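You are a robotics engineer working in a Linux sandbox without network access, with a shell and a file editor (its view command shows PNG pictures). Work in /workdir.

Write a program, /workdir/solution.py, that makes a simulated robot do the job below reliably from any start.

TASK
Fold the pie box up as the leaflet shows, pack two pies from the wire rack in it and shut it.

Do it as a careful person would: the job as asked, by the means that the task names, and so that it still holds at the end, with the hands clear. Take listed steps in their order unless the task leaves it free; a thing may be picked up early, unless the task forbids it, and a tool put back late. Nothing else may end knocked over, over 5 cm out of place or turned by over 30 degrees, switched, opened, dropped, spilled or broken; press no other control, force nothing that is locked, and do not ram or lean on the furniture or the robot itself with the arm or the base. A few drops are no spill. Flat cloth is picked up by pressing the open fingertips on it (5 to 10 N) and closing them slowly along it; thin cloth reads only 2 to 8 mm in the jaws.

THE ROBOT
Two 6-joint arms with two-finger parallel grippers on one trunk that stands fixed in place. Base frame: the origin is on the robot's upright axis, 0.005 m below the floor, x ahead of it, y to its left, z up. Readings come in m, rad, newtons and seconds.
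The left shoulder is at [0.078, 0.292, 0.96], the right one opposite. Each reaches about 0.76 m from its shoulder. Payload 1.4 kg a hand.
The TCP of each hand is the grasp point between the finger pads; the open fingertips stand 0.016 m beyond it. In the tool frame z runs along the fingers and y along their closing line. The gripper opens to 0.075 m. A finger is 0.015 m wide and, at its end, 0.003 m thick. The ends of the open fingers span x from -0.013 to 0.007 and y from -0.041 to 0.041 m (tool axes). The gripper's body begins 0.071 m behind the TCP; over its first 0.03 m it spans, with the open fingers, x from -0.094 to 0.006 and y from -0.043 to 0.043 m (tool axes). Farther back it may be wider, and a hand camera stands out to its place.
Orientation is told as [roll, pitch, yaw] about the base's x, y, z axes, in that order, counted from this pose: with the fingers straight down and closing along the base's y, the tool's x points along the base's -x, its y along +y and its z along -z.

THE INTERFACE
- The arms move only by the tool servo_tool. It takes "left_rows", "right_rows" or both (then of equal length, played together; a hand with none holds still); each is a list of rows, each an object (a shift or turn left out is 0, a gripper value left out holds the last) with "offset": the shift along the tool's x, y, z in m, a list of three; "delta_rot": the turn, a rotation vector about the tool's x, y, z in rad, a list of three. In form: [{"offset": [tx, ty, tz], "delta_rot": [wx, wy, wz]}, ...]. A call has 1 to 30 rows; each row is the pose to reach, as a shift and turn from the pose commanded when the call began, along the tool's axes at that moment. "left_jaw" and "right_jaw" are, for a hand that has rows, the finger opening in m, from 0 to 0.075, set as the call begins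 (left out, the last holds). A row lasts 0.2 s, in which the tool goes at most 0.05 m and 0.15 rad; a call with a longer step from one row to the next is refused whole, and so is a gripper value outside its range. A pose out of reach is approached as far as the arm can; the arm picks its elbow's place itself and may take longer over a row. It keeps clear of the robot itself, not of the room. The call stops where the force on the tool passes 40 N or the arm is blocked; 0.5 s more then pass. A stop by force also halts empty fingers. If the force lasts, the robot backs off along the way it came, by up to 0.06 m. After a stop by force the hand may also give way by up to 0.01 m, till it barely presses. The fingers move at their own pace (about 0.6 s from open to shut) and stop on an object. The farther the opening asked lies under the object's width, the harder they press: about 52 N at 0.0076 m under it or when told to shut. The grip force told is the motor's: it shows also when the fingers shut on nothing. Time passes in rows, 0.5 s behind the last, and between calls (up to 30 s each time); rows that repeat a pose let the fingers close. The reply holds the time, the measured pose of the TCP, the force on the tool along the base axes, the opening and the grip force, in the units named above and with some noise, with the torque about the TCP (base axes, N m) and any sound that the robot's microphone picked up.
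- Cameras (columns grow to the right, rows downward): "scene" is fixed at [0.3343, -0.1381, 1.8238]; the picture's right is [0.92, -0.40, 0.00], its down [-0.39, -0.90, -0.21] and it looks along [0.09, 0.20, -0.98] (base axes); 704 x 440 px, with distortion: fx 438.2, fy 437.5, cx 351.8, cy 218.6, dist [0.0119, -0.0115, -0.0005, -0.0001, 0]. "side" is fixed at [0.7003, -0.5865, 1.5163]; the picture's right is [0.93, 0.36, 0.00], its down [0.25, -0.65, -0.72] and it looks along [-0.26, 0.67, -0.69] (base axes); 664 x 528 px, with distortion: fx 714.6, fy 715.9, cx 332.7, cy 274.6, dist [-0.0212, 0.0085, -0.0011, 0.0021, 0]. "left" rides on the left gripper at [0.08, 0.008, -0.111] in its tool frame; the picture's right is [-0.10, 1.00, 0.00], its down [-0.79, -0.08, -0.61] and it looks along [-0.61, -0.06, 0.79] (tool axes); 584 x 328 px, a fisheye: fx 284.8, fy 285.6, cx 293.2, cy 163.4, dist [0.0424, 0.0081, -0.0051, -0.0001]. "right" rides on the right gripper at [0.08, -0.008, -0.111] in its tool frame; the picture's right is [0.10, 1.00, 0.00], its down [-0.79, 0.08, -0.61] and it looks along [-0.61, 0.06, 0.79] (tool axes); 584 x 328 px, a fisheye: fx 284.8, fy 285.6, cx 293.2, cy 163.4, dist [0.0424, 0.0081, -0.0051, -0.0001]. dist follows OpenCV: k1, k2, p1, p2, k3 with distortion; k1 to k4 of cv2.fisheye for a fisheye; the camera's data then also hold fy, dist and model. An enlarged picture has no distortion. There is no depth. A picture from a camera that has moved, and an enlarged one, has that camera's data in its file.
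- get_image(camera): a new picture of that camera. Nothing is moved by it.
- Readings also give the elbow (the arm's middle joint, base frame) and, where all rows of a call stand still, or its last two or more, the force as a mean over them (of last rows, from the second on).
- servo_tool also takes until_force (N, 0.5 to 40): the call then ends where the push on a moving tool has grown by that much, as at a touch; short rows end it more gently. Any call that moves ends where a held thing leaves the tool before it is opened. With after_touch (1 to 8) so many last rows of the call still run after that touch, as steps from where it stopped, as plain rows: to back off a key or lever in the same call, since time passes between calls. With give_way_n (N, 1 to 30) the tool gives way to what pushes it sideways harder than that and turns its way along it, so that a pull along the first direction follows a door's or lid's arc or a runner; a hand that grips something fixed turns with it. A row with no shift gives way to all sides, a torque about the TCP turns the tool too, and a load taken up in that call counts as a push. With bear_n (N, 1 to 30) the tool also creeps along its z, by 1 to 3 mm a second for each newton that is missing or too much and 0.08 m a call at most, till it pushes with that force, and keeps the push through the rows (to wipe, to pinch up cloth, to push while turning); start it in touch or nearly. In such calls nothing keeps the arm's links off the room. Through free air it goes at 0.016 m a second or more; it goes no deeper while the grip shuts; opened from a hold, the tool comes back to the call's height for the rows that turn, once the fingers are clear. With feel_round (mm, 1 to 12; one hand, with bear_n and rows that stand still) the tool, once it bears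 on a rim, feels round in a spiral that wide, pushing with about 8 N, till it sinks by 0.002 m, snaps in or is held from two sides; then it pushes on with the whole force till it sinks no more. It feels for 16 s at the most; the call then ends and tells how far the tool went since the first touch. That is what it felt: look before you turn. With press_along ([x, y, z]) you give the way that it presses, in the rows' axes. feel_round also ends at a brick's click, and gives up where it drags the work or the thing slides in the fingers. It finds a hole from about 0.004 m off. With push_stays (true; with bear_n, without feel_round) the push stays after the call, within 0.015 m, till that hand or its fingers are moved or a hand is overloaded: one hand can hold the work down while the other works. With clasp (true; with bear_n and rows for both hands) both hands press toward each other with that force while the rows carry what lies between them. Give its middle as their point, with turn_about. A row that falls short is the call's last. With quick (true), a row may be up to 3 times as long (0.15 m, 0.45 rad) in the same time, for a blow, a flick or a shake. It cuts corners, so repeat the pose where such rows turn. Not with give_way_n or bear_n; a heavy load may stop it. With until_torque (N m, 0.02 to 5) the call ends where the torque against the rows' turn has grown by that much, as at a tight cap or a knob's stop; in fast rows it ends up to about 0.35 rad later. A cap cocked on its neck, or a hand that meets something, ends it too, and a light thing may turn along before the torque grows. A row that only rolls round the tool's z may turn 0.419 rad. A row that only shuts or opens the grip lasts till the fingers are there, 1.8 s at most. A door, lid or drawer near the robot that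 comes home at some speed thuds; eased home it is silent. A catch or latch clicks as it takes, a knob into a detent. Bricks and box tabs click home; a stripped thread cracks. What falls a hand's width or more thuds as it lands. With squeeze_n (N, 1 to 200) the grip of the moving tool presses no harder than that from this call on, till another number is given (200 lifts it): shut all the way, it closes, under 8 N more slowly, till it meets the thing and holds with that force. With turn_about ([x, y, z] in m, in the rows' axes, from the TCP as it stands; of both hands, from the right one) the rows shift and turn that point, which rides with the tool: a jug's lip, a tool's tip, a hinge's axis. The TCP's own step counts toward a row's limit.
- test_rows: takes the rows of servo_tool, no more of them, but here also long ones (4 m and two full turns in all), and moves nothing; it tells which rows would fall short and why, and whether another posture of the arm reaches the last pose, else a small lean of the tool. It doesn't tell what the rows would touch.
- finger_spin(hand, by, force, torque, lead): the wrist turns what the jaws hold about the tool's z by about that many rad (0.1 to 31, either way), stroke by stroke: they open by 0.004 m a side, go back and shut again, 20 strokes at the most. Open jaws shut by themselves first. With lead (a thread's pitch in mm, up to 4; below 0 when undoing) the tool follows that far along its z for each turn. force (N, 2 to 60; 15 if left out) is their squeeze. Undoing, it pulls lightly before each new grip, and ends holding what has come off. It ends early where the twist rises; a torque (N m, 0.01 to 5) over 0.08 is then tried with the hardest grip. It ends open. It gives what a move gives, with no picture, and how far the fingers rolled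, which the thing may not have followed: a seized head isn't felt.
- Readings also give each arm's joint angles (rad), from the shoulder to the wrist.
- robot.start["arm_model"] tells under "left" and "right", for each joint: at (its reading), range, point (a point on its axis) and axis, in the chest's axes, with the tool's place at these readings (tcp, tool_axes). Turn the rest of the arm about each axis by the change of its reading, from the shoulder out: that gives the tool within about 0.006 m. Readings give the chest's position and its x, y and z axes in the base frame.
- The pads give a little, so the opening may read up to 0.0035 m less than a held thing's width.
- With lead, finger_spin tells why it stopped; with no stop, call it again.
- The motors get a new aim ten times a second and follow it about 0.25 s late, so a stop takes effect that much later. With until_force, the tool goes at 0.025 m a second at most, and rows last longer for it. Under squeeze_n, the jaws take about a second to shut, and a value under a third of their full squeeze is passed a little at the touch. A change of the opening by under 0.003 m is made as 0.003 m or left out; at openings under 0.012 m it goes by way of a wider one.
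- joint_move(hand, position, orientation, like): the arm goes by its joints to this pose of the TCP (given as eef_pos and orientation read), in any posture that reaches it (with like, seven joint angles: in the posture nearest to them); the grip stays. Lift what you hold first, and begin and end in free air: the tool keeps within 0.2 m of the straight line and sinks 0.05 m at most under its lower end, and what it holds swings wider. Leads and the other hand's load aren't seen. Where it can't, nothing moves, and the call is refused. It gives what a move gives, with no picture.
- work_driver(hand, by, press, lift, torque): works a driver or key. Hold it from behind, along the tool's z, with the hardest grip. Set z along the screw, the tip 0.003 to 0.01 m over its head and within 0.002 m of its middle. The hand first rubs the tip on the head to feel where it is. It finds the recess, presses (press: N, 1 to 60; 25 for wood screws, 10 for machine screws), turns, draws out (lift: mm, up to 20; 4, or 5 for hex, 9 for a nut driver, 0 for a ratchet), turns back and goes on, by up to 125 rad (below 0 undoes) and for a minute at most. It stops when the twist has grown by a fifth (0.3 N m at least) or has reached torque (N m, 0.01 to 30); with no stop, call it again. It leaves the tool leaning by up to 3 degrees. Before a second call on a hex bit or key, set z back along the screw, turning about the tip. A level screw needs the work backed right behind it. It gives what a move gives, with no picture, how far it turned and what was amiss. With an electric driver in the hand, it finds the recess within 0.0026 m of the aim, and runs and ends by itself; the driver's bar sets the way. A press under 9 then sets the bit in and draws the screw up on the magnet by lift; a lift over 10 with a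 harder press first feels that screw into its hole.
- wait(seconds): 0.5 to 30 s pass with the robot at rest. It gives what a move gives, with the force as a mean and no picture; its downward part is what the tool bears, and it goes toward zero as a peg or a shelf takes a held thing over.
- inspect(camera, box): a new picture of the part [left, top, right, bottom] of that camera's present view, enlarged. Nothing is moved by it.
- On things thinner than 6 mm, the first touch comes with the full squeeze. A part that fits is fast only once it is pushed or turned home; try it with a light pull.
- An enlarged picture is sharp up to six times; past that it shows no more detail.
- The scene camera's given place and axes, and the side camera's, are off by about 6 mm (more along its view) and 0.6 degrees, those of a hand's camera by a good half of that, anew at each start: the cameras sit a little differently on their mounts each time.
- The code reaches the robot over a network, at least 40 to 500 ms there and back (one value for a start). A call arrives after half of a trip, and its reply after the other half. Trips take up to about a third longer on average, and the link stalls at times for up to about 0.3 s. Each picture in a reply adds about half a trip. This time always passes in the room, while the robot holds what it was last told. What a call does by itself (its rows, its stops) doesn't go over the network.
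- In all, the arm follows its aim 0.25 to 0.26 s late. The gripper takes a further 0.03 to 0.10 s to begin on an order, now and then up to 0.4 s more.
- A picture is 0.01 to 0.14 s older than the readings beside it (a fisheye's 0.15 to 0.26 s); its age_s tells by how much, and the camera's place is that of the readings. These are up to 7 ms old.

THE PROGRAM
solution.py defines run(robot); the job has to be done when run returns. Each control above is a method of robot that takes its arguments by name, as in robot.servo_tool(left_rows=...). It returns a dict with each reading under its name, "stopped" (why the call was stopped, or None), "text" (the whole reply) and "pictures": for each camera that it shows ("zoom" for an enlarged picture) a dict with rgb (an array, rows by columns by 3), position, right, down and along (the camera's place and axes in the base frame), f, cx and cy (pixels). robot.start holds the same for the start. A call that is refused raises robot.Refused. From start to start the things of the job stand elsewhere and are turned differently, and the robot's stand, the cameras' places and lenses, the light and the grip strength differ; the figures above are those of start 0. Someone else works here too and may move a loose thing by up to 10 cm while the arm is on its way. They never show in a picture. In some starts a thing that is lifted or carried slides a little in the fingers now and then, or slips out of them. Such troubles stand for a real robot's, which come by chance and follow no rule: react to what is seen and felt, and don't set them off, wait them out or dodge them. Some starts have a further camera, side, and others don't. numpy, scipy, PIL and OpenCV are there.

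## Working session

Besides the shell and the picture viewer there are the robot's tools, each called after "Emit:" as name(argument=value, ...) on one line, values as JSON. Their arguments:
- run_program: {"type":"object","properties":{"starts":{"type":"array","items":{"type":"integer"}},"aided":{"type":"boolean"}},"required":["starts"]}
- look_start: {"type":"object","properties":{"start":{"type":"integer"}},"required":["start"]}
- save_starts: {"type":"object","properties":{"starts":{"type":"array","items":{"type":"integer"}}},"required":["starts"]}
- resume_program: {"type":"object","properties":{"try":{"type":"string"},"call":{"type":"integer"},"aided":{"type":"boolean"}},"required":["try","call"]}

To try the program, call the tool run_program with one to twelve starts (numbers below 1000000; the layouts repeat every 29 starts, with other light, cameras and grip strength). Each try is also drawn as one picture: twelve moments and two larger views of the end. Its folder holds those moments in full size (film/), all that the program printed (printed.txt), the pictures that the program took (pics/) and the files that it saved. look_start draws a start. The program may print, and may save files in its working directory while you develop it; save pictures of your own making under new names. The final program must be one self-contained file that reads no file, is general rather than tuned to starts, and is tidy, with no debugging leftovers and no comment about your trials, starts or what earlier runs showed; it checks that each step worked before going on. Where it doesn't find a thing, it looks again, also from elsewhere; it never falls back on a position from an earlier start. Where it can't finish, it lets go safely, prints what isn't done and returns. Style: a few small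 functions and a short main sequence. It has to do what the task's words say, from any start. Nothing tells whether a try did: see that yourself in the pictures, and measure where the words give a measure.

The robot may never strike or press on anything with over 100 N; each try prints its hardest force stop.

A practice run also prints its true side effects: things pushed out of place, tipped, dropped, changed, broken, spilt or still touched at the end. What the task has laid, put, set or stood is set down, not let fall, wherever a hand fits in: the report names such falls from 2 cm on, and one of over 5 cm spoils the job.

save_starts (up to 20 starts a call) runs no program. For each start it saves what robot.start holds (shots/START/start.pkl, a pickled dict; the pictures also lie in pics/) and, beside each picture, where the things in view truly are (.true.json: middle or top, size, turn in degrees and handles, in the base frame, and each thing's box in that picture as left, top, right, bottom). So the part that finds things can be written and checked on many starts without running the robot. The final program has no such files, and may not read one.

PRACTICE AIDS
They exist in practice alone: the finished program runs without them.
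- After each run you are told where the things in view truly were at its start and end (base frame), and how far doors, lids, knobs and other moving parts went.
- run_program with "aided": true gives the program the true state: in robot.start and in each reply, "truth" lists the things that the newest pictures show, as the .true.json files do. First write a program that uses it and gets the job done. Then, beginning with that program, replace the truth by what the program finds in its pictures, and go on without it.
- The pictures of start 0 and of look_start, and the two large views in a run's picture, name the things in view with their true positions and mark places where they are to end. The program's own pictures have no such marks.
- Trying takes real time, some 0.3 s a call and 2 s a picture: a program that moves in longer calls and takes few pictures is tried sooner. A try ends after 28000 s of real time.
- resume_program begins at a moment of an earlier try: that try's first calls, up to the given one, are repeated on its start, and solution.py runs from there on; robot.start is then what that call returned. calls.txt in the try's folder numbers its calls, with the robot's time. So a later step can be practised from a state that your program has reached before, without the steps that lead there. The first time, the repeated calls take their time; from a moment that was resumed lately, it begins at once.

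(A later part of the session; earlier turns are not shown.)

```bash
cd /workdir && cat sim.py loc.py x.py build.py src/dev.py last.sh
```

```text
"""Local stand-in for the robot, built from measured values (dev only)."""
import mujoco,numpy as np,cv2
from scipy.spatial import ConvexHull
from truth import start,truth
from cal1 import truebox
exec(''.join(open(f'src/{f}.py').read() for f in ['a_geo','b_arm','c_cam']))
def mir(P,sx,sy): return [(x*sx,y*sy) for x,y in P]
def band(a,b,w,w2=None): w2=w2 or w;return [(a,-w),(b,-w2),(b,w2),(a,w)]
EAR=[(65.7,84.5),(124.5,84.5),(124.5,120.5),(104.7,130.3),(65.7,130.3)]
WING=[(-240.8,77),(-225.3,119.8),(-173.8,119.8),(-145,102),(-135.9,94.5),(-129,85),(-127.2,77)]
PAN={'base':(None,0,0,band(-69,69,81.5)),'FW':('base',(69,0),0,band(69,120,82.7)),'WT':('FW',(120,0),0,band(120,126.5,79)),'IW':('WT',(126.5,0),0,band(126.5,173.8,79,76)),
'BW':('base',(-69,0),180,band(-69,-120.2,81.5)),'LID':('BW',(-120.2,0),180,band(-120.2,-248,77)),'FL':('LID',(-248,0),180,band(-248,-291,72.3,60.4))}
for n,sy in(('L',-1),('R',1)):
    PAN[n+'S']=('base',(0,81.5*sy),90*sy,mir([(-66,81.5),(66,81.5),(66,132.3),(-66,132.3)],1,sy))
    PAN[n+'F']=(n+'S',(65.7,0),0,mir(EAR,1,sy));PAN[n+'B']=(n+'S',(-65.7,0),180,mir(EAR,-1,sy));PAN[n+'W']=('LID',(0,77*sy),90*sy,mir(WING,1,sy))
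def S(a): return ' '.join('%.6g'%x for x in np.ravel(a))
def Q(R): return S(np.roll(Rotation.from_matrix(R).as_quat(),1))
class Refused(Exception): pass
class Sim:
    Refused=Refused
    def __init__(s,n=1,B=None,k=3.5,mu=1.0,mucard=.45,tau=5,ang={},rest={},pies=False,film=0,tipmu=.7):
        st=s.start=start(n);s.B0=B=truebox(n) if B is None else B;s.tau=tau;s.A={h:Arm(h,st) for h in HANDS};meshes=[];s.hull={}
        def mesh(nm,V,extra):
            meshes.append(f'<mesh name="{nm}" vertex="{S(V)}"/>');return f'<geom name="{nm}" type="mesh" mesh="{nm}" {extra}/>'
        def panel(nm):
            par,at,out,P=PAN[nm];P=np.array(P)*MM;x=f'<body name="{nm}"'
            if par:
                d=rz(out)[:2,0];u=(P-np.array(at)*MM)@d;w=np.ptp(P[u<1e-4]@[-d[1],d[0]])
                x+=f'><joint name="{nm}" pos="{S([*np.array(at)*MM,0])}" axis="{S([d[1],-d[0],0])}" stiffness="{k*w}" damping="{k*w*.02}" frictionloss="{k*w*.017}" armature="2e-5"/>'
            else: x+=f' pos="{S(B[:3,3])}" quat="{Q(B[:3,:3])}"><joint name="box" type="free" armature="0.0002"/>'
            x+=mesh(nm,[[*p,z] for p in P for z in(-.0016,.0016)],f'density="300" friction="{mucard}" contype="1" conaffinity="15" rgba=".7 .65 .55 1"')
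            return x+''.join(panel(c) for c in PAN if PAN[c][0]==nm)+'</body>'
        def arm(h):
            a=s.A[h];T,p,ax=a.chain(SQUARE);x='';col=f'contype="{2 if h=="left" else 4}" conaffinity="{13 if h=="left" else 11}"';ends=[*p,place(T,[-.044,0,-.125])]
            for i in range(6):
                x+=f'<body name="{h}{i}" gravcomp="1"><joint name="{h}{i}" pos="{S(p[i])}" axis="{S(ax[i])}" ref="{SQUARE[i]}" damping="{[5,5,5,.7,.7,.7][i]}" armature="{.032 if i<3 else .004}" frictionloss="{STIFFNESS[i]*(LAG_UP-LAG_DOWN)[i]/2}" solreffriction=".005 1" solimpfriction=".999 .9999 .001"/>'
                x+=f'<geom name="{h}{i}" type="capsule" fromto="{S([ends[i],ends[i+1]])}" size=".034" mass="{[.2,*LINK_MASS][i]}" {col} rgba=".85 .85 .9 1"/>'
            x+=f'<body name="{h}" gravcomp="1" pos="{S(T[:3,3])}" quat="{Q(T[:3,:3])}"><geom name="{h}body" type="box" pos="-.044 0 -.088" size=".05 .043 .017" mass=".1" {col} rgba=".3 .3 .3 1"/><geom name="{h}palm" type="box" pos="-.044 0 -.065" size=".03 .043 .007" mass=".01" {col} rgba=".3 .3 .3 1"/><geom name="{h}cam" type="box" pos=".086 0 -.121" euler="0 -.66 0" size=".021 .021 .013" mass=".05" {col} rgba=".3 .3 .5 1"/><geom name="{h}stalk" type="box" pos=".03 0 -.125" size=".05 .01 .005" mass=".01" {col} rgba=".3 .3 .3 1"/>'
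            for sg in(1,-1):
                sec=[(15,-5.5,3.2),(11,-7,3.8),(-12,-29,7.5),(-52,-70,20),(-60,-75,20)];V=[[[xx*MM,sg*y*MM,z*MM] for xx in(x0,6.5) for y in(0,t)] for z,x0,t in sec]
                x+=f'<body name="{h}f{sg}" gravcomp="1"><joint name="{h}f{sg}" type="slide" axis="0 {sg} 0" range="0 .04" solreflimit=".005 1" armature="1" damping="60"/>'
                for j,(W,m) in enumerate([(V[0]+V[1],tipmu),(V[1]+V[2],mu),(V[2]+V[3]+V[4],mu)]): x+=mesh(f'{h}f{sg}_{j}',W,f'mass=".01" friction="{m}" {col} rgba=".2 .2 .2 1"')
                x+='</body>'
            return x+'</body>'*7
        z=B[2,3]-.0016
        w=f'<geom name="table" type="plane" pos="0 0 {z}" size="2 2 .1" friction=".45" contype="8" conaffinity="0"/><geom name="torso" type="box" pos=".04 0 .855" size=".11 .25 .035" contype="8" conaffinity="0"/>'+panel('base')+arm('left')+arm('right')
        if pies:
            for y in(-.031,.031): w+=f'<body pos="{S(place(B,[-.002,y,.0155]))}" quat="{Q(B[:3,:3])}"><freejoint/><geom name="pie{y}" type="box" size=".047 .025 .0135" mass=".08" friction=".6" contype="1" conaffinity="15" rgba=".9 .5 .2 1"/></body>'
        xml=f'''<mujoco><compiler angle="radian"/><option timestep=".0025" integrator="implicitfast" cone="elliptic" impratio="50"/><default><geom solref=".005 1" solimp=".99 .999 .001"/></default><asset>{''.join(meshes)}</asset><worldbody>{w}</worldbody>
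<contact>{''.join(f'<exclude body1="{a}" body2="{b}"/>' for a,b in [('base','IW')])}</contact>
<equality>{''.join(f'<joint joint1="{h}f1" joint2="{h}f-1" solref=".005 1" solimp=".99 .999 .001"/>' for h in HANDS)}{''.join(f'<joint joint1="{j}" polycoef="1.5708 0 0 0 0" active="false" solref=".005 1" solimp=".99 .999 .001"/>' for j in('FW','WT','IW'))}</equality>
<actuator>{''.join(''.join(f'<position joint="{h}{i}" kp="{STIFFNESS[i]}"/>' for i in range(6))+f'<position joint="{h}f1" kp="19000" forcerange="-104 104"/>' for h in HANDS)}</actuator></mujoco>'''
        m=s.m=mujoco.MjModel.from_xml_string(xml);d=s.d=mujoco.MjData(m)
        s.names=[n for n in PAN if n!='base'];s.qi=np.array([m.joint(n).qposadr[0] for n in s.names])
        for n,v in {**rest,**ang}.items(): d.joint(n).qpos=np.radians(v)
        for n,v in rest.items(): m.qpos_spring[m.joint(n).qposadr[0]]=np.radians(v)
        s.qa={h:m.joint(h+'0').qposadr[0] for h in HANDS};s.ca={'left':0,'right':7};s.jaw={h:.075 for h in HANDS};s.sq={h:200 for h in HANDS}
        for h in HANDS: s.put(h,s.A[h].zero)
        s.n=0;s.frames=[];s.film=film;s.label='';s.peak={};s.click=False;mujoco.mj_forward(m,d)
    def put(s,h,q,w=.075):
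        s.d.qpos[s.qa[h]:s.qa[h]+8]=[*q,w/2,w/2];s.d.ctrl[s.ca[h]:s.ca[h]+7]=[*q,w/2];s.A[h].order=q.copy();s.jaw[h]=w
    def q(s,h): return s.d.qpos[s.qa[h]:s.qa[h]+6].copy()
    def box(s): b=s.d.body('base');return pose(b.xmat.reshape(3,3),b.xpos)
    def ang(s): return dict(zip(s.names,np.degrees(s.d.qpos[s.qi])))
    def contacts(s):
        o={};f=np.zeros(6)
        for i,c in enumerate(s.d.contact):
            mujoco.mj_contactForce(s.m,s.d,i,f);k=(s.m.geom(c.geom1).name.split('_')[0],s.m.geom(c.geom2).name.split('_')[0]);o[k]=o.get(k,0)+c.frame.reshape(3,3).T@f[:3]
        return o
    def tick(s):
        m,d=s.m,s.d;dt=.025
        for h in HANDS:
            i=s.ca[h]+6;e=s.jaw[h]/2-d.ctrl[i];v=.0625 if e>0 or s.sq[h]>60 else max(.0065,s.sq[h]*.0004)
            if e<0 and -d.actuator_force[i]/2>s.sq[h]: s.jaw[h]=2*d.ctrl[i];e=0
            d.ctrl[i]+=np.clip(e,-v*dt,v*dt)
        th=d.qpos[s.qi];r=np.clip(m.qpos_spring[s.qi],(th-.244)*.6,th+.3);m.qpos_spring[s.qi]=r+np.maximum((th-.244)*2/3-r,0)*dt/s.tau
        a=s.ang()
        if not s.click and abs(a['FW']-90)<6 and a['FW']+a['WT']+a['IW']>264 and place(inv(s.box()),d.body('IW').xpos+d.body('IW').xmat.reshape(3,3)@[.1767,0,0])[0]>.0595: s.click=True;d.eq_active[2:]=1
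        mujoco.mj_step(m,d,10)
        if round(d.time/dt)%4==0:
            for k,f in s.contacts().items(): s.peak[k]=max(s.peak.get(k,0),norm(f))
        if s.film and round(d.time/dt)%round(s.film/dt)==0: s.snap()
    def reply(s):
        r={'time':s.d.time,'stopped':None,'text':'time'}
        for h in HANDS: r.update({h+'_joint angles':np.insert(s.q(h),2,0).round(3),h+'_grip_width':2*s.d.qpos[s.qa[h]+6],h+'_grasp_force':max(0,-s.d.actuator_force[s.ca[h]+6]/2),h+'_contact_force':np.zeros(3)})
        return r
    def wait(s,seconds):
        for _ in range(int(seconds*40)): s.tick()
        return s.reply()
    def servo_tool(s,**k):
        s.n+=1;tr={};s.wait(.2)
        for h,a in s.A.items():
            if h+'_rows' not in k: continue
            R=k[h+'_rows'];assert len(R)<=30
            T=a.chain(a.order)[0]@pose(turn([r.get('delta_rot',[0,0,0]) for r in R]),[r.get('offset',[0,0,0]) for r in R]);q=a.inverse(T);q=q+(q-a.inverse(a.chain(q)[0]))
            tr[h]=np.vstack([a.order,q]);a.order=q[-1];s.sq[h]=k.get('squeeze_n',s.sq[h])
            if h+'_jaw' in k: s.jaw[h]=k[h+'_jaw'] or -.008;s.d.ctrl[s.ca[h]+6]=s.d.qpos[s.qa[h]+6]
        for t in np.arange(1,len(R)*8+21)/8:
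            for h in tr: s.d.ctrl[s.ca[h]:s.ca[h]+6]=[np.interp(t-.6,range(len(R)+1),c) for c in tr[h].T]
            s.tick()
        for h in tr:
            if len(R)==1 and h+'_jaw' in k:
                while abs(s.jaw[h]/2-s.d.ctrl[s.ca[h]+6])>1e-5: s.tick()
        return s.reply()
    def joint_move(s,hand,position,orientation,like):
        a=s.A[hand];q0=a.order;a.order=np.array(like)[JOINTS]
        for t in np.linspace(0,1,40): s.d.ctrl[s.ca[hand]:s.ca[hand]+6]=q0+(a.order-q0)*t;s.tick()
        return s.wait(.5)
    def draw(s,az=0,el=0,at=(0,0,.05),sc=900,W=320,H=230,hide=()):
        V=inv(s.B0@pose(rz(az)@rx(-90-el),at));m,d=s.m,s.d;im=np.full((H,W,3),235,np.uint8);Z=np.full((H,W),9.);yy,xx=np.mgrid[:H,:W]
        for g in range(2,m.ngeom):
            if m.geom(g).name in hide: continue
            if g not in s.hull:
                t,sz=m.geom_type[g],m.geom_size[g]
                if t==7: i=m.geom_dataid[g];P=m.mesh_vert[m.mesh_vertadr[i]:][:m.mesh_vertnum[i]].astype(float)
                elif t==6: P=np.array([[a,b,c] for a in(-1,1) for b in(-1,1) for c in(-1,1)])*sz
                else: P=np.array([[sz[0]*np.cos(a),sz[0]*np.sin(a),c*(sz[1]+sz[0]*.6)] for a in np.arange(8)*np.pi/4 for c in(-1,1)])
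                E=np.unique(ConvexHull(P).equations.round(4),axis=0);s.hull[g]=(P,[(e[:3],np.abs(P@e[:3]+e[3])<2e-4) for e in E])
            P,F=s.hull[g];T=V@pose(d.geom_xmat[g].reshape(3,3),d.geom_xpos[g]);P=place(T,P)
            for n,i in F:
                n=T[:3,:3]@n
                if n[2]>-.02: continue
                uv=cv2.convexHull((P[i,:2]*sc+[W/2,H/2]).round().astype(np.int32));mk=cv2.polylines(cv2.fillConvexPoly(np.zeros((H,W),np.uint8),uv,1),[uv],True,2);j=mk>0
                z=np.clip((n@P[i][0]-n[0]*(xx[j]-W/2)/sc-n[1]*(yy[j]-H/2)/sc)/n[2],P[i,2].min(),P[i,2].max());o=z<Z[j];y,x=yy[j][o],xx[j][o];Z[y,x]=z[o]
                im[y,x]=np.clip(m.geom_rgba[g][2::-1]*255*(1.05-.35*n@[.4,.8,.4])*np.where(mk[y,x]==2,.6,1)[:,None],0,255)
        return im
    views=[dict(az=15,el=25)]
    def snap(s,label=''):
        im=np.vstack([s.draw(**v) for v in s.views]);cv2.putText(im,'%.0f %s'%(s.d.time,label),(3,12),0,.4,(0,0,200));s.frames.append(im)
    def save(s,n=4):
        if s.frames: L=s.frames+[0*s.frames[0]]*(-len(s.frames)%n);cv2.imwrite('v/s.jpg',np.vstack([np.hstack(L[i:i+n]) for i in range(0,len(L),n)]))
from sim import *
import time,traceback,glob
def load(sim,quiet=False,noise=0,seed=0,snap=0):
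    G={};exec(compile(''.join(open(f).read() for f in sorted(glob.glob('s/[a-y]_*.py'))),'sol','exec'),G);rng=np.random.default_rng(seed)
    G['note']=lambda *a:None;G['PLAY'][:]=0;G['ERROR_MEAN'][:]=0
    rig=G['Rig'](sim);told=sim.ang();cnt=[0];sim.log=[]
    for a in rig.arms.values(): a.error[:3]=rng.normal(size=3)*noise
    def rep(label='',*hs,plain=False,**k):
        o=label
        if not plain:
            d=inv(sim.B0)@sim.box();A=sim.ang();f=lambda v:' '.join('%d'%round(x) for x in v);ch={k:v for k,v in A.items() if abs(v-told[k])>1.9};told.update(ch)
            o+=' t%.0f [%s] %.0f/%.0f |'%(sim.d.time,f(d[:3,3]*1e3),heading(d[:3,0]),np.degrees(np.arccos(min(1,d[2,2]))))+' '.join('%s%.0f'%kv for kv in ch.items())+' CLICK'*(sim.click and 'IW' in ch)
            for h in hs: a=rig.arms[h];o+=' |e[%s] w%.0f'%(f(sim.B0[:3,:3].T@(place(a.now(),[0,0,16])-place(a.true(a.goal),[0,0,16]))),a.jaw)
            o+=' |'+' '.join('%s:%s %.0f'%(*k,norm(v)) for k,v in sim.contacts().items() if norm(v)>1.4 and not(k[0]=='table' and k[1] in PAN)).replace('left','l').replace('right','r')
        sim.log.append(o)
        if not quiet: print(o)
        if k.get('snap') and snap:
            cnt[0]+=1
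            if cnt[0]%snap==0: sim.snap(label)
    def look(rig,*a,**k):
        B=sim.box();rig.box=G['Box'](pose(rz(heading(B[:3,0])+rng.normal()*noise*.4),B[:3,3]*1000+rng.normal(size=3)*noise*[1,1,0]));A=sim.ang()
        rig.box.angles.update({n:A[k]+rng.normal()*noise*1.5*(A[k]>3) for n,k in SH.items()})
    G['look']=look;G['rep']=rep;look(rig)
    return G,rig
SH={'left side':'LS','right side':'RS','left front ear':'LF','right front ear':'RF','left back ear':'LB','right back ear':'RB','front wall':'FW','wall top':'WT','inner wall':'IW','back wall':'BW','lid':'LID','flap':'FL','left wing':'LW','right wing':'RW'}
from loc import *
sim=Sim(1,rest=dict(RS=78,LS=78,RF=75,LF=75,RB=75,LB=75));G,rig=load(sim,snap=2)
sim.views=[dict(az=8,el=12,at=(.07,0,.06),sc=1200,hide=('rightcam','rightstalk','right1','right2','right0'))]
G['lift_front'](rig);rig.approach();G['look'](rig);G['rep']('rest')
G['roll_front'](rig);rig.approach();G['rep']('rest')
sim.save();print({k:round(v) for k,v in sim.peak.items() if v>3 and 'f1' not in k[1] and 'f-1' not in k[1] and k[0]!='table'})
import sys,pickle,numpy as np
from truth import start
from cal1 import truebox
s=int(sys.argv[1]);st=start(s);C=pickle.load(open('CAL.pkl','rb'))
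S={k:v for k,v in st.items() if k not in('pictures','text')}
S['pictures']={c:{**{k:(v.tolist() if isinstance(v,np.ndarray) else v) for k,v in p.items() if k!='rgb'},'shape':p['rgb'].shape} for c,p in st['pictures'].items()}
src=''.join(open(f'src/{f}.py').read() for f in ['a_geo','b_arm','c_cam','d_rig','dev']+sys.argv[2:])
src+=f"\nSTART={S!r}\nCAL={ {h:C[s,h] for h in('left','right')}!r}\nBOX0={truebox(s).tolist()!r}\n"
import os,glob
ST={}
for r in os.environ.get('FROM','').split():
    ST.update(pickle.load(open(glob.glob(f'runs/{r}_start{s}/states.pkl')[0],'rb')))
src+=f"STATES={ST!r}\n"
open('solution.py','w').write(src)
# dry run
import os
G={};exec(src,G);G['Dev'].snap=lambda *a,**k:None;G['Dev'].rep=lambda *a,**k:None;G['print']=lambda *a:print(*a) if a and a[0] in('EXC','crease','reach') else None
class Mock:
    def __init__(m):
        m.start=st;m.A={h:G['Arm'](h,st) for h in('left','right')};m.r={k:v for k,v in st.items() if k!='pictures'};m.r['text']='time';m.n=0
    def wait(m,**k): return dict(m.r)
    def servo_tool(m,**k):
        m.n+=1
        for h,a in m.A.items():
            if h+'_rows' in k:
                o=np.array([[0,0,0]]+[r['offset'] for r in k[h+'_rows']]);assert np.linalg.norm(np.diff(o,axis=0),axis=1).max()<0.05
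                r=k[h+'_rows'][-1];a.order=a.inverse(a.chain(a.order)[0]@G['pose'](G['turn'](r.get('delta_rot',[0,0,0])),r['offset']))
                m.r[h+'_joint angles']=np.insert(a.order,2,0)
            if h+'_jaw' in k: m.r[h+'_grip_width']=k[h+'_jaw']
        return dict(m.r)
if not os.environ.get('NODRY'): m=Mock();G['run'](m);print('dry calls',m.n)
import pickle,time,re
np.set_printoptions(precision=3,suppress=True,linewidth=200)
_LOG=[]
def print(*a):
    _LOG.append(' '.join(map(str,a)));open('log.txt','w').write('\n'.join(_LOG)+'\n')
_ST={};RIG=None
def note(r):
    if RIG is not None and not DRY:
        _ST[round(r['time'],2)]={h:[getattr(a,k).tolist() for k in('order','goal','load','slack')] for h,a in RIG.arms.items()};pickle.dump(_ST,open('states.pkl','wb'))
    ex=[l for l in r['text'].split('\n') if not re.match(r'(time|left_|right_|chest|left joints|right joints)',l)]
    if ex: print('NOTE',[e[:150] for e in ex])
    if 'out of reach' in r['text']: raise Trouble('short')
SH={'left side':'LS','right side':'RS','left front ear':'LF','right front ear':'RF','left back ear':'LB','right back ear':'RB','front wall':'FW','wall top':'WT','inner wall':'IW','back wall':'BW','lid':'LID','lid flap':'FL','left lid wing':'LW','right lid wing':'RW'}
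class Dev:
    def __init__(s,robot,rig):
        s.robot=robot;s.rig=rig;s.B=None;s.ang={};s.n=0;s.told={};s.ims=[];s.B0=None
    def upd(s,r):
        T={t['name']:t for t in r.get('truth',[])}
        s.ang.update({v:T['pie box '+k]['now'] for k,v in SH.items() if 'pie box '+k in T})
        if 'pie box' in T:
            b=T['pie box'];y=(b['yaw']-90+155)%180-155;s.tilt=b['tilt']
            s.B=pose(rz(y),[*b['centre'][:2],(b['centre'][2]+sum(b['foot_top_z']))/3])
    def rep(s,label='',h=None):
        s.upd(s.rig.reply);d=inv(np.array(BOX0))@s.B
        o='%s t=%.0f box %s %.0f tilt %s | '%(label,s.rig.reply['time'],(d[:3,3]*1000).round(0),heading(d[:3,0]),s.tilt)+' '.join('%s%.0f'%kv for kv in s.ang.items() if abs(kv[1]-s.told.get(kv[0],0))>0.9);s.told=dict(s.ang)
        if h:
            a=s.rig.arms[h];tip=[0,0,.016]
            o+=' | %s err %s F %s jaw %.1f %.0fN'%(h[0],((place(inv(s.B0)@a.now(),tip)-place(inv(s.B0)@a.true(a.goal),tip))*1000).round(0),(s.B0[:3,:3].T@s.rig.reply[h+'_contact_force']).round(0),a.jaw*1000,s.rig.reply[h+'_grasp_force'])
        print(o)
    def snap(s,label='',cam='side',p=(0,0,0.03),half=0.16):
        if cam in HANDS: r=s.robot.get_image(camera=cam);im=r['pictures'][cam]['rgb']
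        else:
            c=START['pictures'][cam];d=place(inv(camera_pose(c))@s.B,p);u,v=pixels(c,d);h=half*c['f']/d[2];H,W=c['shape'][:2]
            r=s.robot.inspect(camera=cam,box=[int(max(0,u-h)),int(max(0,v-h*H/W)),int(min(W,u+h)),int(min(H,v+h*H/W))]);im=r['pictures']['zoom']['rgb']
        s.upd(r)
        im=cv2.resize(im[...,::-1],None,fx=480/im.shape[1],fy=480/im.shape[1],interpolation=cv2.INTER_AREA);im=cv2.copyMakeBorder(im,0,400,0,0,0)[:380].copy()
        cv2.putText(im,label+' '+' '.join('%s%.0f'%kv for kv in s.ang.items() if abs(kv[1])>0.6),(3,13),0,0.4,(0,255,255),1);s.ims.append(im)
        L=s.ims+[0*im]*(-len(s.ims)%4);cv2.imwrite('snaps.jpg',np.vstack([np.hstack(L[i:i+4]) for i in range(0,len(L),4)]))
def setup(robot):
    class R0: start=START
    rig=Rig(R0);rig.robot=robot
    for h in HANDS: rig.arms[h].error=np.array(CAL[h])
    global DRY,RIG;DRY='truth' not in robot.start;RIG=rig
    if robot.start['time']>0:
        rig.read(robot.start)
        for a in rig.arms.values(): a.goal=a.joints.copy();a.order=a.joints.copy()
        ts=[t for t in STATES if t<robot.start['time']+0.3]
        if ts:
            print('resume',robot.start['time'],max(ts))
            for h,a in rig.arms.items(): a.order,a.goal,a.load,a.slack=map(np.array,STATES[max(ts)][h])
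        else:
            for h in HANDS: rig.resync(h)
    dev=Dev(robot,rig);dev.B0=np.array(BOX0);dev.B=dev.B0;dev.upd(robot.start)
    return rig,dev
def run(robot):
    import traceback
    try: main(robot)
    except Exception as e: print('EXC',repr(e),[(f.name,f.lineno) for f in traceback.extract_tb(e.__traceback__)])
d=$(ls -dt runs/*/ | head -1); echo $d; cut -c1-230 $d/log.txt | sed 's/\. /  /g; s/\.\]/]/g; s/  */ /g; s/\[ /[/g; s/-0 /0 /g; s/ tilt 0//'; rm -f v/s.jpg; [ -f $d/snaps.jpg ] && cp $d/snaps.jpg v/s.jpg; date
```

```bash
cd /workdir && cat src/e_ops.py src/d_rig.py src/vis0.py src/t.py cal4.py cal1.py truth.py mont.py
```

```text
# ---------------------------------------------------------------- folding
TIP = 14.5

class Hand:
    """Moves of one hand, told in the box's frame (mm, degrees)."""
    def __init__(s, rig, dev, h):
        s.rig, s.dev, s.h, s.A = rig, dev, h, rig.arms[h]
        s.flip = 1
    def key(s, at, out, roll, w, pitch=0, flip=None):
        flip = flip or s.flip
        T = s.dev.B0 @ pose(rz(out - 90) @ rx(roll) @ ry(pitch) @ DOWN @ rz(90 - 90 * flip), np.array(at) * MM)
        pt = np.array([np.clip(-pitch * flip, -5.5, 6.5), -flip * w / 2, TIP]) * MM
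        return T @ pose(at=-pt), pt
    def choose(s, *keys):
        sc = {f: s.A.leeway(s.A.solve(through([s.key(*k, flip=f)[0] for k in keys + keys[-1:]]))).min() for f in (1, -1)}
        s.flip = max(sc, key=sc.get)
        return sc[s.flip]
    def go(s, *keys, P=0, F=(0, 0), **k):
        Ts = [s.key(*x) for x in keys]
        return s.rig.move(s.h, *[t[0] for t in Ts], push=(s.dev.B0[:3, :3] @ [*F, -P], Ts[-1][1]), **k)
    def over(s, key, jaw, z=90):
        at = key[0]
        q = s.A.solve(s.key((at[0], at[1], z), *key[1:])[0])
        n = int(np.abs(q - s.A.goal).sum() / 0.13) + 2
        n = max(n, int(norm(s.A.true(q)[:3, 3] - s.A.true(s.A.goal)[:3, 3]) / 0.035) + 1)
        s.rig.play({s.h: np.linspace(s.A.goal, q, n)[1:]}, squeeze_n=200, **{s.h + "_jaw": jaw * MM})
    def radial(s, at):
        return heading(np.array(at) * MM - place(inv(s.dev.B0), s.A.foot))
    def felt(s):
        A = s.A
        J = np.array([A.strain(A.joints, f, [0, 0, TIP * MM]) for f in s.dev.B0[:3, :3].T]).T
        return np.linalg.lstsq(J, A.load + A.goal - A.joints, rcond=None)[0]
    def firm(s, key, **k):
        firm({s: key}, **k)
    def up(s, z=0.08, **k):
        s.rig.move(s.h, pose(at=[0, 0, z]) @ s.A.true(s.A.goal), **k)
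    def grip(s, w, **k):
        s.rig.grip(s.h, w * MM, rows=1, **k)
        return s.A.jaw / MM
    def rep(s, label):
        s.dev.rep(label, s.h)

def see(dev, cam='scene'):
    if DRY: return
    dev.upd(dev.robot.get_image(camera=cam)) if cam else dev.upd(dev.rig.reply)
    dev.B0 = dev.B

def firm(keys, gain=1.0, **opt):
    tracks, loads = {}, {}
    for H, key in keys.items():
        T = H.key(*key)[0]
        tracks[H.h] = H.rig.track(H.h, [T], 0.008, 0.07)
        loads[H.h] = H.A.load + gain * (H.A.goal - H.A.joints) * (not DRY)
        if abs(key[3] * MM - H.A.jaw) > 0.002: opt[H.h + '_jaw'] = key[3] * MM
    H.rig.play(tracks, loads, **opt)

def hold(rig, t):
    note(rig.read(rig.robot.wait(seconds=t)))
def cosd(a): return np.cos(np.radians(a))
def sind(a): return np.sin(np.radians(a))

def crease(H, nm, hinge, out, L, target):
    dev = H.dev
    d = np.array([cosd(out), sind(out)])
    def k(u, z, roll, w): return (*(hinge + u * d), z), out, roll, w
    print('crease', nm, H.choose(k(-3, 0, -3, 60), k(-3, 70, 0, 60), k(-3, 0, 45, 50), k(-50, 0, 33, 30)))
    H.over(k(-15, 0, 0, 72), 72)
    for attempt in range(7):
        see(dev, H.h if attempt == 0 else None)
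        th = [0, 14, 35, 70, 999][attempt] if DRY else dev.ang[nm]
        H.rep('rest')
        if th > target - 3:
            break
        edge = L * cosd(th) + 1.6 * sind(th)
        u = -20.5 if th < 7 else -5 if th < 60 else -L - 2
        w, P = min(edge - u + 1, 72), 20 if th < 7 else 11 if th < 60 else 16
        H.go(k(u - 3, 10, -2.6, min(w + 12, 75)), jaw=min(w + 12, 75) * MM, swing=0.13)
        H.go(k(u, 0, -2.6, min(w + 4, 73)), step=0.003, jaw=min(w + 6, 75) * MM)
        H.go(*[k(u, 0, -2.6, w)] * 3, P=P)
        if th < 7:
            H.grip(0, squeeze_n=8)
            H.go(*[k(u + 1 + i, 0, 2.8 * i, w - 1.5 - i) for i in range(9)], swing=0.14, jaw=0.0, squeeze_n=16, P=20); H.rep('bite1')
            H.go(*[k(u + 9, 3, 20, H.A.jaw / MM)] * 2)
            H.go(k(u + 3, 10, 15, 66), k(u, 12, 0, 72), jaw=0.075, squeeze_n=200, swing=0.13)
        elif th < 60:
            w = H.grip(0, squeeze_n=13) if not DRY else edge
            H.go(k(-2, 0, 48, w), P=8, swing=0.08)
            hold(H.rig, 2); H.rep('bite')
            w = H.A.jaw / MM
            back = max(45 - 9 - (45 + np.degrees(np.arccos(min(w / L, 1)))) * 0.38, 0)
            H.go(k(-2, 1, back, w), P=0, swing=0.13)
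            H.go(*[k(-25 + w / 3, 8, back, 60 + w / 4)] * 2, k(-30 + w / 2, 12, 0, 75), jaw=0.075, squeeze_n=200, swing=0.13)
        else:
            end = 1.58 * target + 14
            H.go(k(u, 0, 15, 66), k(u, 0, 33, 57), P=16, jaw=0.057, swing=0.07)
            last = -u * sind(end) / sind(end - 33) - 3
            for w in np.linspace(57, last, 5)[1:]:
                H.go(k(u, 0, 33, w), P=16, jaw=w * MM)
            hold(H.rig, 4); H.rep('squash %d w%d' % (end, w))
            for w in np.linspace(last, 75, 5)[1:]:
                H.go(k(u, 0, 33, w), P=14, jaw=w * MM)
            H.go(k(u + 4, 10, 0, 75))
    H.up()

def ear(H, sx, sy, pitch):
    H.flip = 1; out = H.radial((sx * 80, sy * 60, 0)) + 90
    def k(a, z=30): return (sx * (65.7 + 42 * cosd(a) + 9 * sind(a)), sy * (84 - 42 * sind(a) + 9 * cosd(a)), z), out, 0, 0, pitch
    H.over(k(-15), 0)
    H.go(k(-15))
    for a in (15, 40, 65, 90, 115, 135, 142, 142):
        H.firm(k(a))
        if a in (40, 90, 135): H.rep('ear %d %s' % (a, H.felt().round(1)))
    hold(H.rig, 3); H.rep('held')
    H.go(k(115), k(90), k(65), step=0.008)
    H.up(0.06); H.rep('rest')
# ---------------------------------------------------------------- moving

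class Rig:
    """The robot with its two arms."""

    def __init__(self, robot):
        self.robot = robot
        self.arms = {hand: Arm(hand, robot.start) for hand in HANDS}
        self.reply = robot.start

    def read(self, reply):
        self.reply = reply
        for hand, arm in self.arms.items():
            joints = np.array(reply[hand + "_joint angles"])[JOINTS]
            arm.slack = np.clip(arm.slack + (joints - arm.joints) / 0.004, -1, 1)
            arm.joints, arm.jaw = joints, reply[hand + "_grip_width"]
        return reply

    def play(self, tracks, loads={}, **options):
        """Run joint tracks together, in at least a row for each entry, while the loads change evenly."""
        count = max(map(len, tracks.values()))
        while True:
            orders = {hand: self.arms[hand].orders(track, loads.get(hand, 0), count) for hand, track in tracks.items()}
            if all(self.arms[hand].fits_rows(orders[hand]) for hand in tracks):
                break
            count += 1 + count // 5
        for hand, track in tracks.items():
            self.arms[hand].goal, self.arms[hand].load = track[-1], loads.get(hand, np.zeros(6))
        for first in range(0, count, 30):
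            for hand in tracks:
                arm, part = self.arms[hand], np.array(orders[hand][first:first + 30])
                steps = inv(arm.chain(arm.order)[0]) @ arm.chain(part)[0]
                options[hand + "_rows"] = [{"offset": s[:3, 3].tolist(), "delta_rot": rotvec(s[:3, :3]).tolist()}
                                           for s in steps]
                arm.order = part[-1]
            reply = self.read(self.robot.servo_tool(**options))
            note(reply)
            if reply["stopped"]:
                raise Trouble(reply["stopped"])
        return reply

    def track(self, hand, poses, step=0.02, swing=0.1):
        arm = self.arms[hand]
        track = arm.solve(through([arm.true(arm.goal), *poses], step, swing)[1:])
        if arm.leeway(track).min() < 0.02:
            raise Trouble("out of reach %s" % track[arm.leeway(track).argmin()])
        return track

    def move(self, hand, *poses, step=0.02, swing=0.1, jaw=None, push=None, **options):
        if jaw is not None:
            options[hand + "_jaw"] = jaw
        track = self.track(hand, poses, step, swing)
        return self.play({hand: track}, {hand: self.arms[hand].strain(track[-1], *push)} if push else {}, **options)

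    def grip(self, hand, jaw, rows=3, **options):
        options[hand + "_jaw"] = jaw
        options[hand + "_rows"] = [{"offset": [0, 0, 0]}] * rows
        reply = self.read(self.robot.servo_tool(**options))
        note(reply)
        return reply

    def resync(self, hand):
        arm = self.arms[hand]
        tool = arm.chain(arm.goal)[0]
        angles = Rotation.from_matrix(tool[:3, :3] @ DOWN).as_euler("xyz")
        reply = self.read(self.robot.joint_move(hand=hand, position=tool[:3, 3].tolist(), orientation=angles.tolist(),
                                                like=np.insert(arm.goal, 2, 0).tolist()))
        note(reply)
        arm.order, arm.load = arm.goal.copy(), np.zeros(6)

HALF=[(-291,60.4),(-248,72.3),(-248,77),(-240.8,77),(-225.3,119.8),(-173.8,119.8),(-145,102),(-135.9,94.5),(-129,85),(-127.2,77),(-120.3,77),(-120.3,81.5),(-66,81.5),(-66,84.5),(-124.5,84.5),(-124.5,120.5),(-104.7,130.3),(-66,130.3),(-66,132.3),(66,132.3),(66,130.3),(104.7,130.3),(124.5,120.5),(124.5,84.5),(66,84.5),(66,82.7),(120.3,82.7),(120.3,79),(173.8,76),(173.8,62),(176.7,60),(176.7,29),(173.8,27.5)]
OUT=np.array(HALF+[(x,-y) for x,y in HALF[::-1]])/1000
def outline_samples(step=0.005):
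    P=[];N=[]
    for a,b in zip(OUT,np.roll(OUT,-1,0)):
        L=np.linalg.norm(b-a);m=(a+b)/2
        if L<0.008 or (0.08<abs(m[1])<0.086 and abs(m[0])<0.13): continue
        n=max(1,int(L/step));d=(b-a)/L
        for t in np.linspace(0.003,L-0.003,n) if n>1 else [L/2]: P.append([*(a+d*t),0.0016]);N.append([-d[1],d[0],0])
    return np.array(P),np.array(N)
OP,ON=outline_samples()
def cam_pose(c): return pose(Rot.from_matrix(np.array([c['right'],c['down'],c['along']]).T).as_matrix(),c['position'])
def ap(T,P): return np.asarray(P)@T[:3,:3].T+T[:3,3]
def pix(c,P):
    x,y,z=P[...,0],P[...,1],P[...,2];k=c.get('dist')
    if c.get('model')=='fisheye':
        r=np.hypot(x,y)+1e-9;t=np.arctan2(r,z);t2=np.minimum(t,1.4)**2
        s=t*(1+t2*(k[0]+t2*(k[1]+t2*(k[2]+t2*k[3]))))/r;x=x*s;y=y*s
    else:
        z=np.maximum(z,1e-3);x=x/z;y=y/z
        if k is not None:
            r=np.minimum(x*x+y*y,1.5);s=1+r*(k[0]+r*(k[1]+r*k[4]))
            x,y=x*s+2*k[2]*x*y+k[3]*(r+2*x*x),y*s+k[2]*(r+2*y*y)+2*k[3]*x*y
    return np.stack([c['cx']+c['f']*x,c['cy']+c.get('fy',c['f'])*y],-1)
def samp(im,uv):
    uv=uv.astype(np.float32);return cv2.remap(im,uv[...,0],uv[...,1],cv2.INTER_LINEAR,borderMode=cv2.BORDER_CONSTANT,borderValue=(np.nan,)*3)
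def fit_flat(c,T,verbose=False):
    # T: blank in camera
    L=np.log(cv2.GaussianBlur(c['rgb'].astype(np.float32),(0,0),0.7)+8)
    warm=L[...,0]-L[...,2]
    a=pix(c,ap(T,OP-ON*0.004));b=pix(c,ap(T,OP+ON*0.004))
    best=None
    for wz in np.radians([-6,-3,0,3,6]):
      W=np.array([[wx,wy,wz] for wx in np.radians(np.arange(-10,10.1,.7)) for wy in np.radians(np.arange(-10,10.1,.7))])
      Rs=Rot.from_rotvec(W).as_matrix()
      a=pix(c,ap(T,OP-ON*0.005)@Rs.transpose(0,2,1));b=pix(c,ap(T,OP+ON*0.005)@Rs.transpose(0,2,1))
      s=np.nansum(np.clip(np.minimum(samp(warm,b)-samp(warm,a),samp(L[...,2].copy(),a)-samp(L[...,2].copy(),b)),0,0.2),1)
      if best is None or s.max()>best[0]: best=(s.max(),Rs[s.argmax()])
    T=pose(best[1])@T
    B=cv2.GaussianBlur(c['rgb'][...,2].astype(np.float32),(0,0),0.7)
    for reach in[14,10,7,4,3,2.5]:
        p=pix(c,ap(T,OP));t=pix(c,ap(T,OP+np.cross(ON,[0,0,1])*1e-4))-p;t/=np.linalg.norm(t,axis=1)[:,None]
        n=np.c_[t[:,1],-t[:,0]];n*=np.sign(((pix(c,ap(T,OP+ON*1e-3))-p)*n).sum(1))[:,None]
        s=np.arange(-reach-2,reach+2.1,0.5);uv=p[:,None]+n[:,None]*s[None,:,None]
        v=samp(B,uv);gr=np.nan_to_num(v[:,2:-6]-v[:,6:-2]);s=s[4:-4]
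        k=np.clip(gr.argmax(1),1,len(s)-2);i=np.arange(len(k));g0,g1,g2=gr[i,k-1],gr[i,k],gr[i,k+1]
        off=s[k]+0.5*np.clip(0.5*(g0-g2)/np.minimum(g0-2*g1+g2,-1e-6),-1,1)
        e=p+n*off[:,None]
        wo=samp(warm,(e+n*5)[None])[0]-samp(warm,(e-n*3)[None])[0]
        ok=(g1>0.08*np.nanmax(np.nan_to_num(v),1))&(wo>0.06)
        for it in range(4):
            P=ap(T,OP);p=pix(c,P);r=((e-p)*n).sum(1)
            J=np.stack([((pix(c,P+1e-5*(np.eye(3)[j] if j<3 else np.cross(np.eye(3)[j-3],P)))-p)*n).sum(1)/1e-5 for j in range(6)],1)
            w=ok/(1+(r/(reach/5))**2)**(2 if reach<8 else 1)
            H=J.T@(J*w[:,None])+np.diag([1e4]*3+[1e2]*3)*(reach/4)**2
            d=np.linalg.solve(H,J.T@(w*r));T=pose(rv(d[3:]),d[:3])@T
    good=ok&(np.abs(r)<1)
    return T,good.sum(),r[good].std(),H,e[good]
def main(robot):
    rig,dev=setup(robot);L=Hand(rig,dev,'left');R=Hand(rig,dev,'right')
    crease(L,'RS',(0,81.5),90,50.8,83)
    crease(L,'LS',(0,-81.5),-90,50.8,83)
    dev.snap('sides')
    see(dev)
    # left aside, right anchors
    L.flip=1;R.flip=1
    a=((-30,0,0),0,35,0);print('reach',L.choose(a));L.over(((-110,0,0),0,20,0),0)
    b=((40,0,0),180,35,0);print('reach',R.choose(b));R.over(b,0);R.go(b,step=.01);R.go(*[b]*3,P=20);R.rep('anchor')
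    for sy in(1,-1): ear(L,-1,sy,-12)
    dev.snap('back ears')
    R.go(b,b);R.up();R.over(((130,0,0),180,20,0),0)
    see(dev)
    L.choose(a);L.over(a,0);L.go(a,step=.01);L.go(*[a]*3,P=20);L.rep('anchor')
    for sy in(1,-1): ear(R,1,sy,-25)
    dev.snap('front ears')
from cal1 import *
for f in['a_geo','b_arm','c_cam']: exec(open(f'src/{f}.py').read())
from scipy.optimize import least_squares
from rect import loadpic
res=pickle.load(open('cal1.pkl','rb'));CAL={}
for key,D in res.items():
    if key[0]=='bad':continue
    s,h=key;A=Arm(h,start(s))
    Q=A.inverse(np.array([d[2] for d in D]));sl=np.clip(np.diff(Q,axis=0,prepend=[D[0][1][0]])/0.02,-1,1)
    ok=np.array([d[6]>60 for d in D]);D=[d for d in D if d[6]>60];Q=Q[ok];sl=sl[ok]
    C=np.array([d[7]@inv(d[4]) for d in D]);W=np.array([np.linalg.cholesky(inv(inv(d[5])*0.5+np.diag([.0005**2]*3+[.001**2]*3))).T for d in D])
    def f(x):
        e=ERROR_MEAN+ERROR_SPREAD*x;E=inv(A.true(Q,sl,e)@A.lens@nudge(e[-6:]))@C
        r=(W@np.c_[E[:,:3,3],rotvec(E[:,:3,:3])][...,None])[...,0]
        r=r/(1+(r**2).sum(1,keepdims=True)/12)**.25
        return np.r_[r.ravel(),x]
    r=least_squares(f,np.zeros(39));A.error=ERROR_MEAN+ERROR_SPREAD*r.x;CAL[key]=A.error.round(5).tolist()
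    print(key,r.cost,np.abs(Q-np.array([d[0] for d in D])).max(),np.abs(A.solve(A.true(Q))-Q).max(),A.error[6:12],A.error[-6:])
print(A.lengths,A.crook,A.wrist)
pickle.dump(CAL,open('CAL.pkl','wb'))
# finger shape
st=start(7);A=Arm('left',st);A.error=np.array(CAL[7,'left']);B=truebox(7)
c=loadpic('runs/003_start7/pics/005_zoom.png');T=fit_flat(c,inv(camera_pose(c))@B);print(T[1:3]);Cs=B@inv(T[0]);print(Cs[:3,3]-c['position'])
ims=[]
for f,q,plane in[('040',[0.328,0.876,1.419,0.653,0.82,0.326],0),('042',[0.278,0.794,1.726,0.482,0.806,1.824],1)]:
    c=loadpic(f'runs/004_start7/pics/{f}_zoom.png');M=A.true(np.array(q));S=5
    U,Z=np.meshgrid(np.arange(-110,110,1/S) if plane==0 else np.arange(-80,80,1/S),np.arange(-150,25,1/S))
    P=np.stack([U,0*U-40,Z] if plane==0 else [0*U+3,U,Z],-1)/1000
    print(place(inv(M),Cs[:3,3]))
    im=np.nan_to_num(sample(c['rgb'][...,::-1].astype(np.float32),pixels(c,place(inv(Cs)@M,P))));im=(255*(im/255)**.6).astype(np.uint8)
    for u in range(int(U.min()),110,10):
        for z in range(-150,25,10): cv2.circle(im,(int((u-U.min())*S),int((z+150)*S)),3 if u%50==0 and z%50==0 else 1,(0,0,255),-1)
    ims.append(im)
cv2.imwrite('v/a.jpg',np.hstack(ims))
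exec(open('src/base0.py').read());exec(open('src/kin0.py').read());exec(open('src/vis0.py').read())
from truth import *
from mont import mont
import warnings;warnings.simplefilter('ignore')
LOC={'pie box':(0,0),'pie box back wall':(-94.7,0),'pie box front wall':(94.8,0),'pie box lid':(-184.2,0),'pie box lid flap':(-269.1,0),'pie box wall top':(123.7,0),'pie box left side':(0,-107.2),'pie box right side':(0,107.2),'pie box left lid wing':(-187.2,-96.2),'pie box right lid wing':(-187.2,96.2),'pie box left back ear':(-94.2,-107.1),'pie box right back ear':(-94.2,107.1),'pie box left front ear':(95.1,-106.8),'pie box right front ear':(95.1,106.8),'pie box inner wall':(151.8,0)}
def truebox(s):
    T,_=truth(s);n=[k for k in LOC if k in T]
    a=np.array([complex(*LOC[k]) for k in n])/1000;b=np.array([complex(*T[k]['centre'][:2]) for k in n])
    r=np.sum((b-b.mean())*np.conj(a-a.mean()));r/=abs(r);o=b.mean()-r*a.mean()
    return pose(rz(np.degrees(np.angle(r))),[o.real,o.imag,(T['pie box']['centre'][2]+sum(T['pie box']['foot_top_z']))/3])
if __name__=='__main__':
  ims=[];res={}
  for s in[7,1,4]:
    L=pickle.load(open(f'runs/006_start{s}/log.pkl','rb'));B=truebox(s)
    for i,(h,qq,r) in enumerate(L):
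        c=r['pictures'][h];C=cam_pose(c)
        T,n,sd,H,e=fit_flat(c,inv(C)@B)
        Ct=B@inv(T)
        if h=='scene': print(s,h,n,sd,Ct[:3,3]-C[:3,3]);continue
        M=read_pose(r,h);Mt=Ct@inv(C)@M
        q=np.array(r[h+'_joint angles'])[J6]
        bad=np.abs(q-qq[1]).max()>0.05
        if s==7 and i%2: print(s,h,n,'%.2f'%sd,((Mt[:3,3]-M[:3,3])*1000).round(1),np.degrees(logR(M[:3,:3].T@Mt[:3,:3])).round(1),np.sign(qq[1]-qq[0]),bad)
        if bad and not res.get(('bad',s,h)): res[('bad',s,h)]=1;print('first bad',s,h,i,qq,q,r['text'][:200], r['stopped'])
        res.setdefault((s,h),[]).append((q,qq,M,C,T,H,n,B,bad))
        im=c['rgb'][...,::-1].copy()
        for p in e: cv2.circle(im,(int(p[0]),int(p[1])),1,(255,0,0),-1)
        if i%14==3: ims.append(im)
  pickle.dump(res,open('cal1.pkl','wb'));mont(ims,'v/a.jpg',3)
import json,pickle,numpy as np
def truth(s):
    T={};pies=[]
    for c in ['scene','side','left','right']:
        try: t=json.load(open(f'shots/{s}/pics/000_{c}.true.json'))['things']
        except: continue
        for x in t:
            if x['name']=='pie':
                if x['centre'] not in [p['centre'] for p in pies]: pies.append(x)
            else: T[x['name']]=x
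    return T,pies
def start(s): return pickle.load(open(f'shots/{s}/start.pkl','rb'))
if __name__=='__main__':
  names=set()
  for s in range(40):
    T,pies=truth(s)
    names|=set(T)
    b=T['pie box'];f=T.get('pie box lid',T.get('pie box back wall'))
    d=-(np.array(f['centre'])-b['centre'])
    st=start(s)
    print(s,b['centre'],'front %.0f'%np.degrees(np.arctan2(d[1],d[0])),[(p['centre'][:2],p['yaw']) for p in pies],len(T),st['pictures']['scene']['position'],st['pictures']['scene']['f'],st['pictures'].get('side',{}).get('position'),st['left_eef_pos'],st['right_eef_pos'])
  print(names)
import sys,cv2,numpy as np
def mont(files,out,cols=3,scale=1.0,labels=None):
    ims=[cv2.imread(f) if isinstance(f,str) else f for f in files]
    ims=[cv2.resize(i,None,fx=scale,fy=scale,interpolation=cv2.INTER_AREA if scale<1 else cv2.INTER_CUBIC) for i in ims]
    h=max(i.shape[0] for i in ims);w=max(i.shape[1] for i in ims)
    rows=(len(ims)+cols-1)//cols
    M=np.zeros((rows*h,cols*w,3),np.uint8)
    for k,i in enumerate(ims):
        r,c=divmod(k,cols);M[r*h:r*h+i.shape[0],c*w:c*w+i.shape[1]]=i
        l=labels[k] if labels else (files[k] if isinstance(files[k],str) else str(k))
        cv2.putText(M,l[-34:],(c*w+4,r*h+14),0,0.45,(0,255,255),1)
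    cv2.imwrite(out,M)
if __name__=='__main__':
    mont(sys.argv[4:],sys.argv[1],int(sys.argv[2]),float(sys.argv[3]))
```

View /workdir/start0/pics/000_side.png

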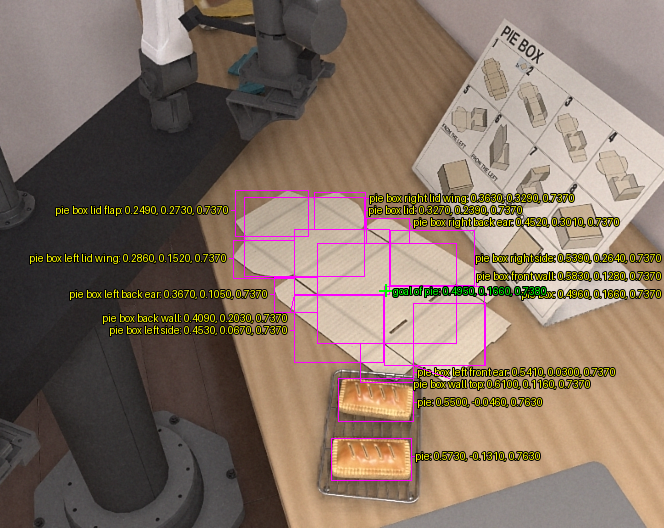

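```bash
cd /workdir && sed -i 's/touching=PANELS, dislike=lambda pitch, flip/touching=(name, "inner wall"), dislike=lambda pitch, flip/' s/g_fold.py && python3 x.py && python3 build.py 1
```

```text
plan 0.44 [('l', 0.44, (0, 1))]
bent t16 [0 0 0] -0/0 |RS63 |e[2 1 4] w46 |base:lf-1 6 RS:lf1 8 RS:lf-1 8
rest t26 [0 -1 0] -0/0 |RS31 |
plan 0.18 [('l', 0.18, (0, -1))]
over 145 w29 t47 [-9 7 0] 6/0 |LS88 |e[2 -36 19] w31 |LS:lf-1 18
rest t58 [-11 17 0] 7/0 |LS66 |
plan 0.21 [('l', 0.21, (0, -1))]
lifted t74 [-13 18 0] 8/0 | |e[-13 2 -7] w27 |FW:lf1 18
rest t84 [-13 18 0] 8/0 | |
plan 70.92 [('l', 70.92, (-10, -1))]
lifted t98 [-14 17 0] 8/0 |LW10 |e[1 7 3] w68 |LID:lf1 25
rest t108 [-14 17 0] 8/0 | |
```

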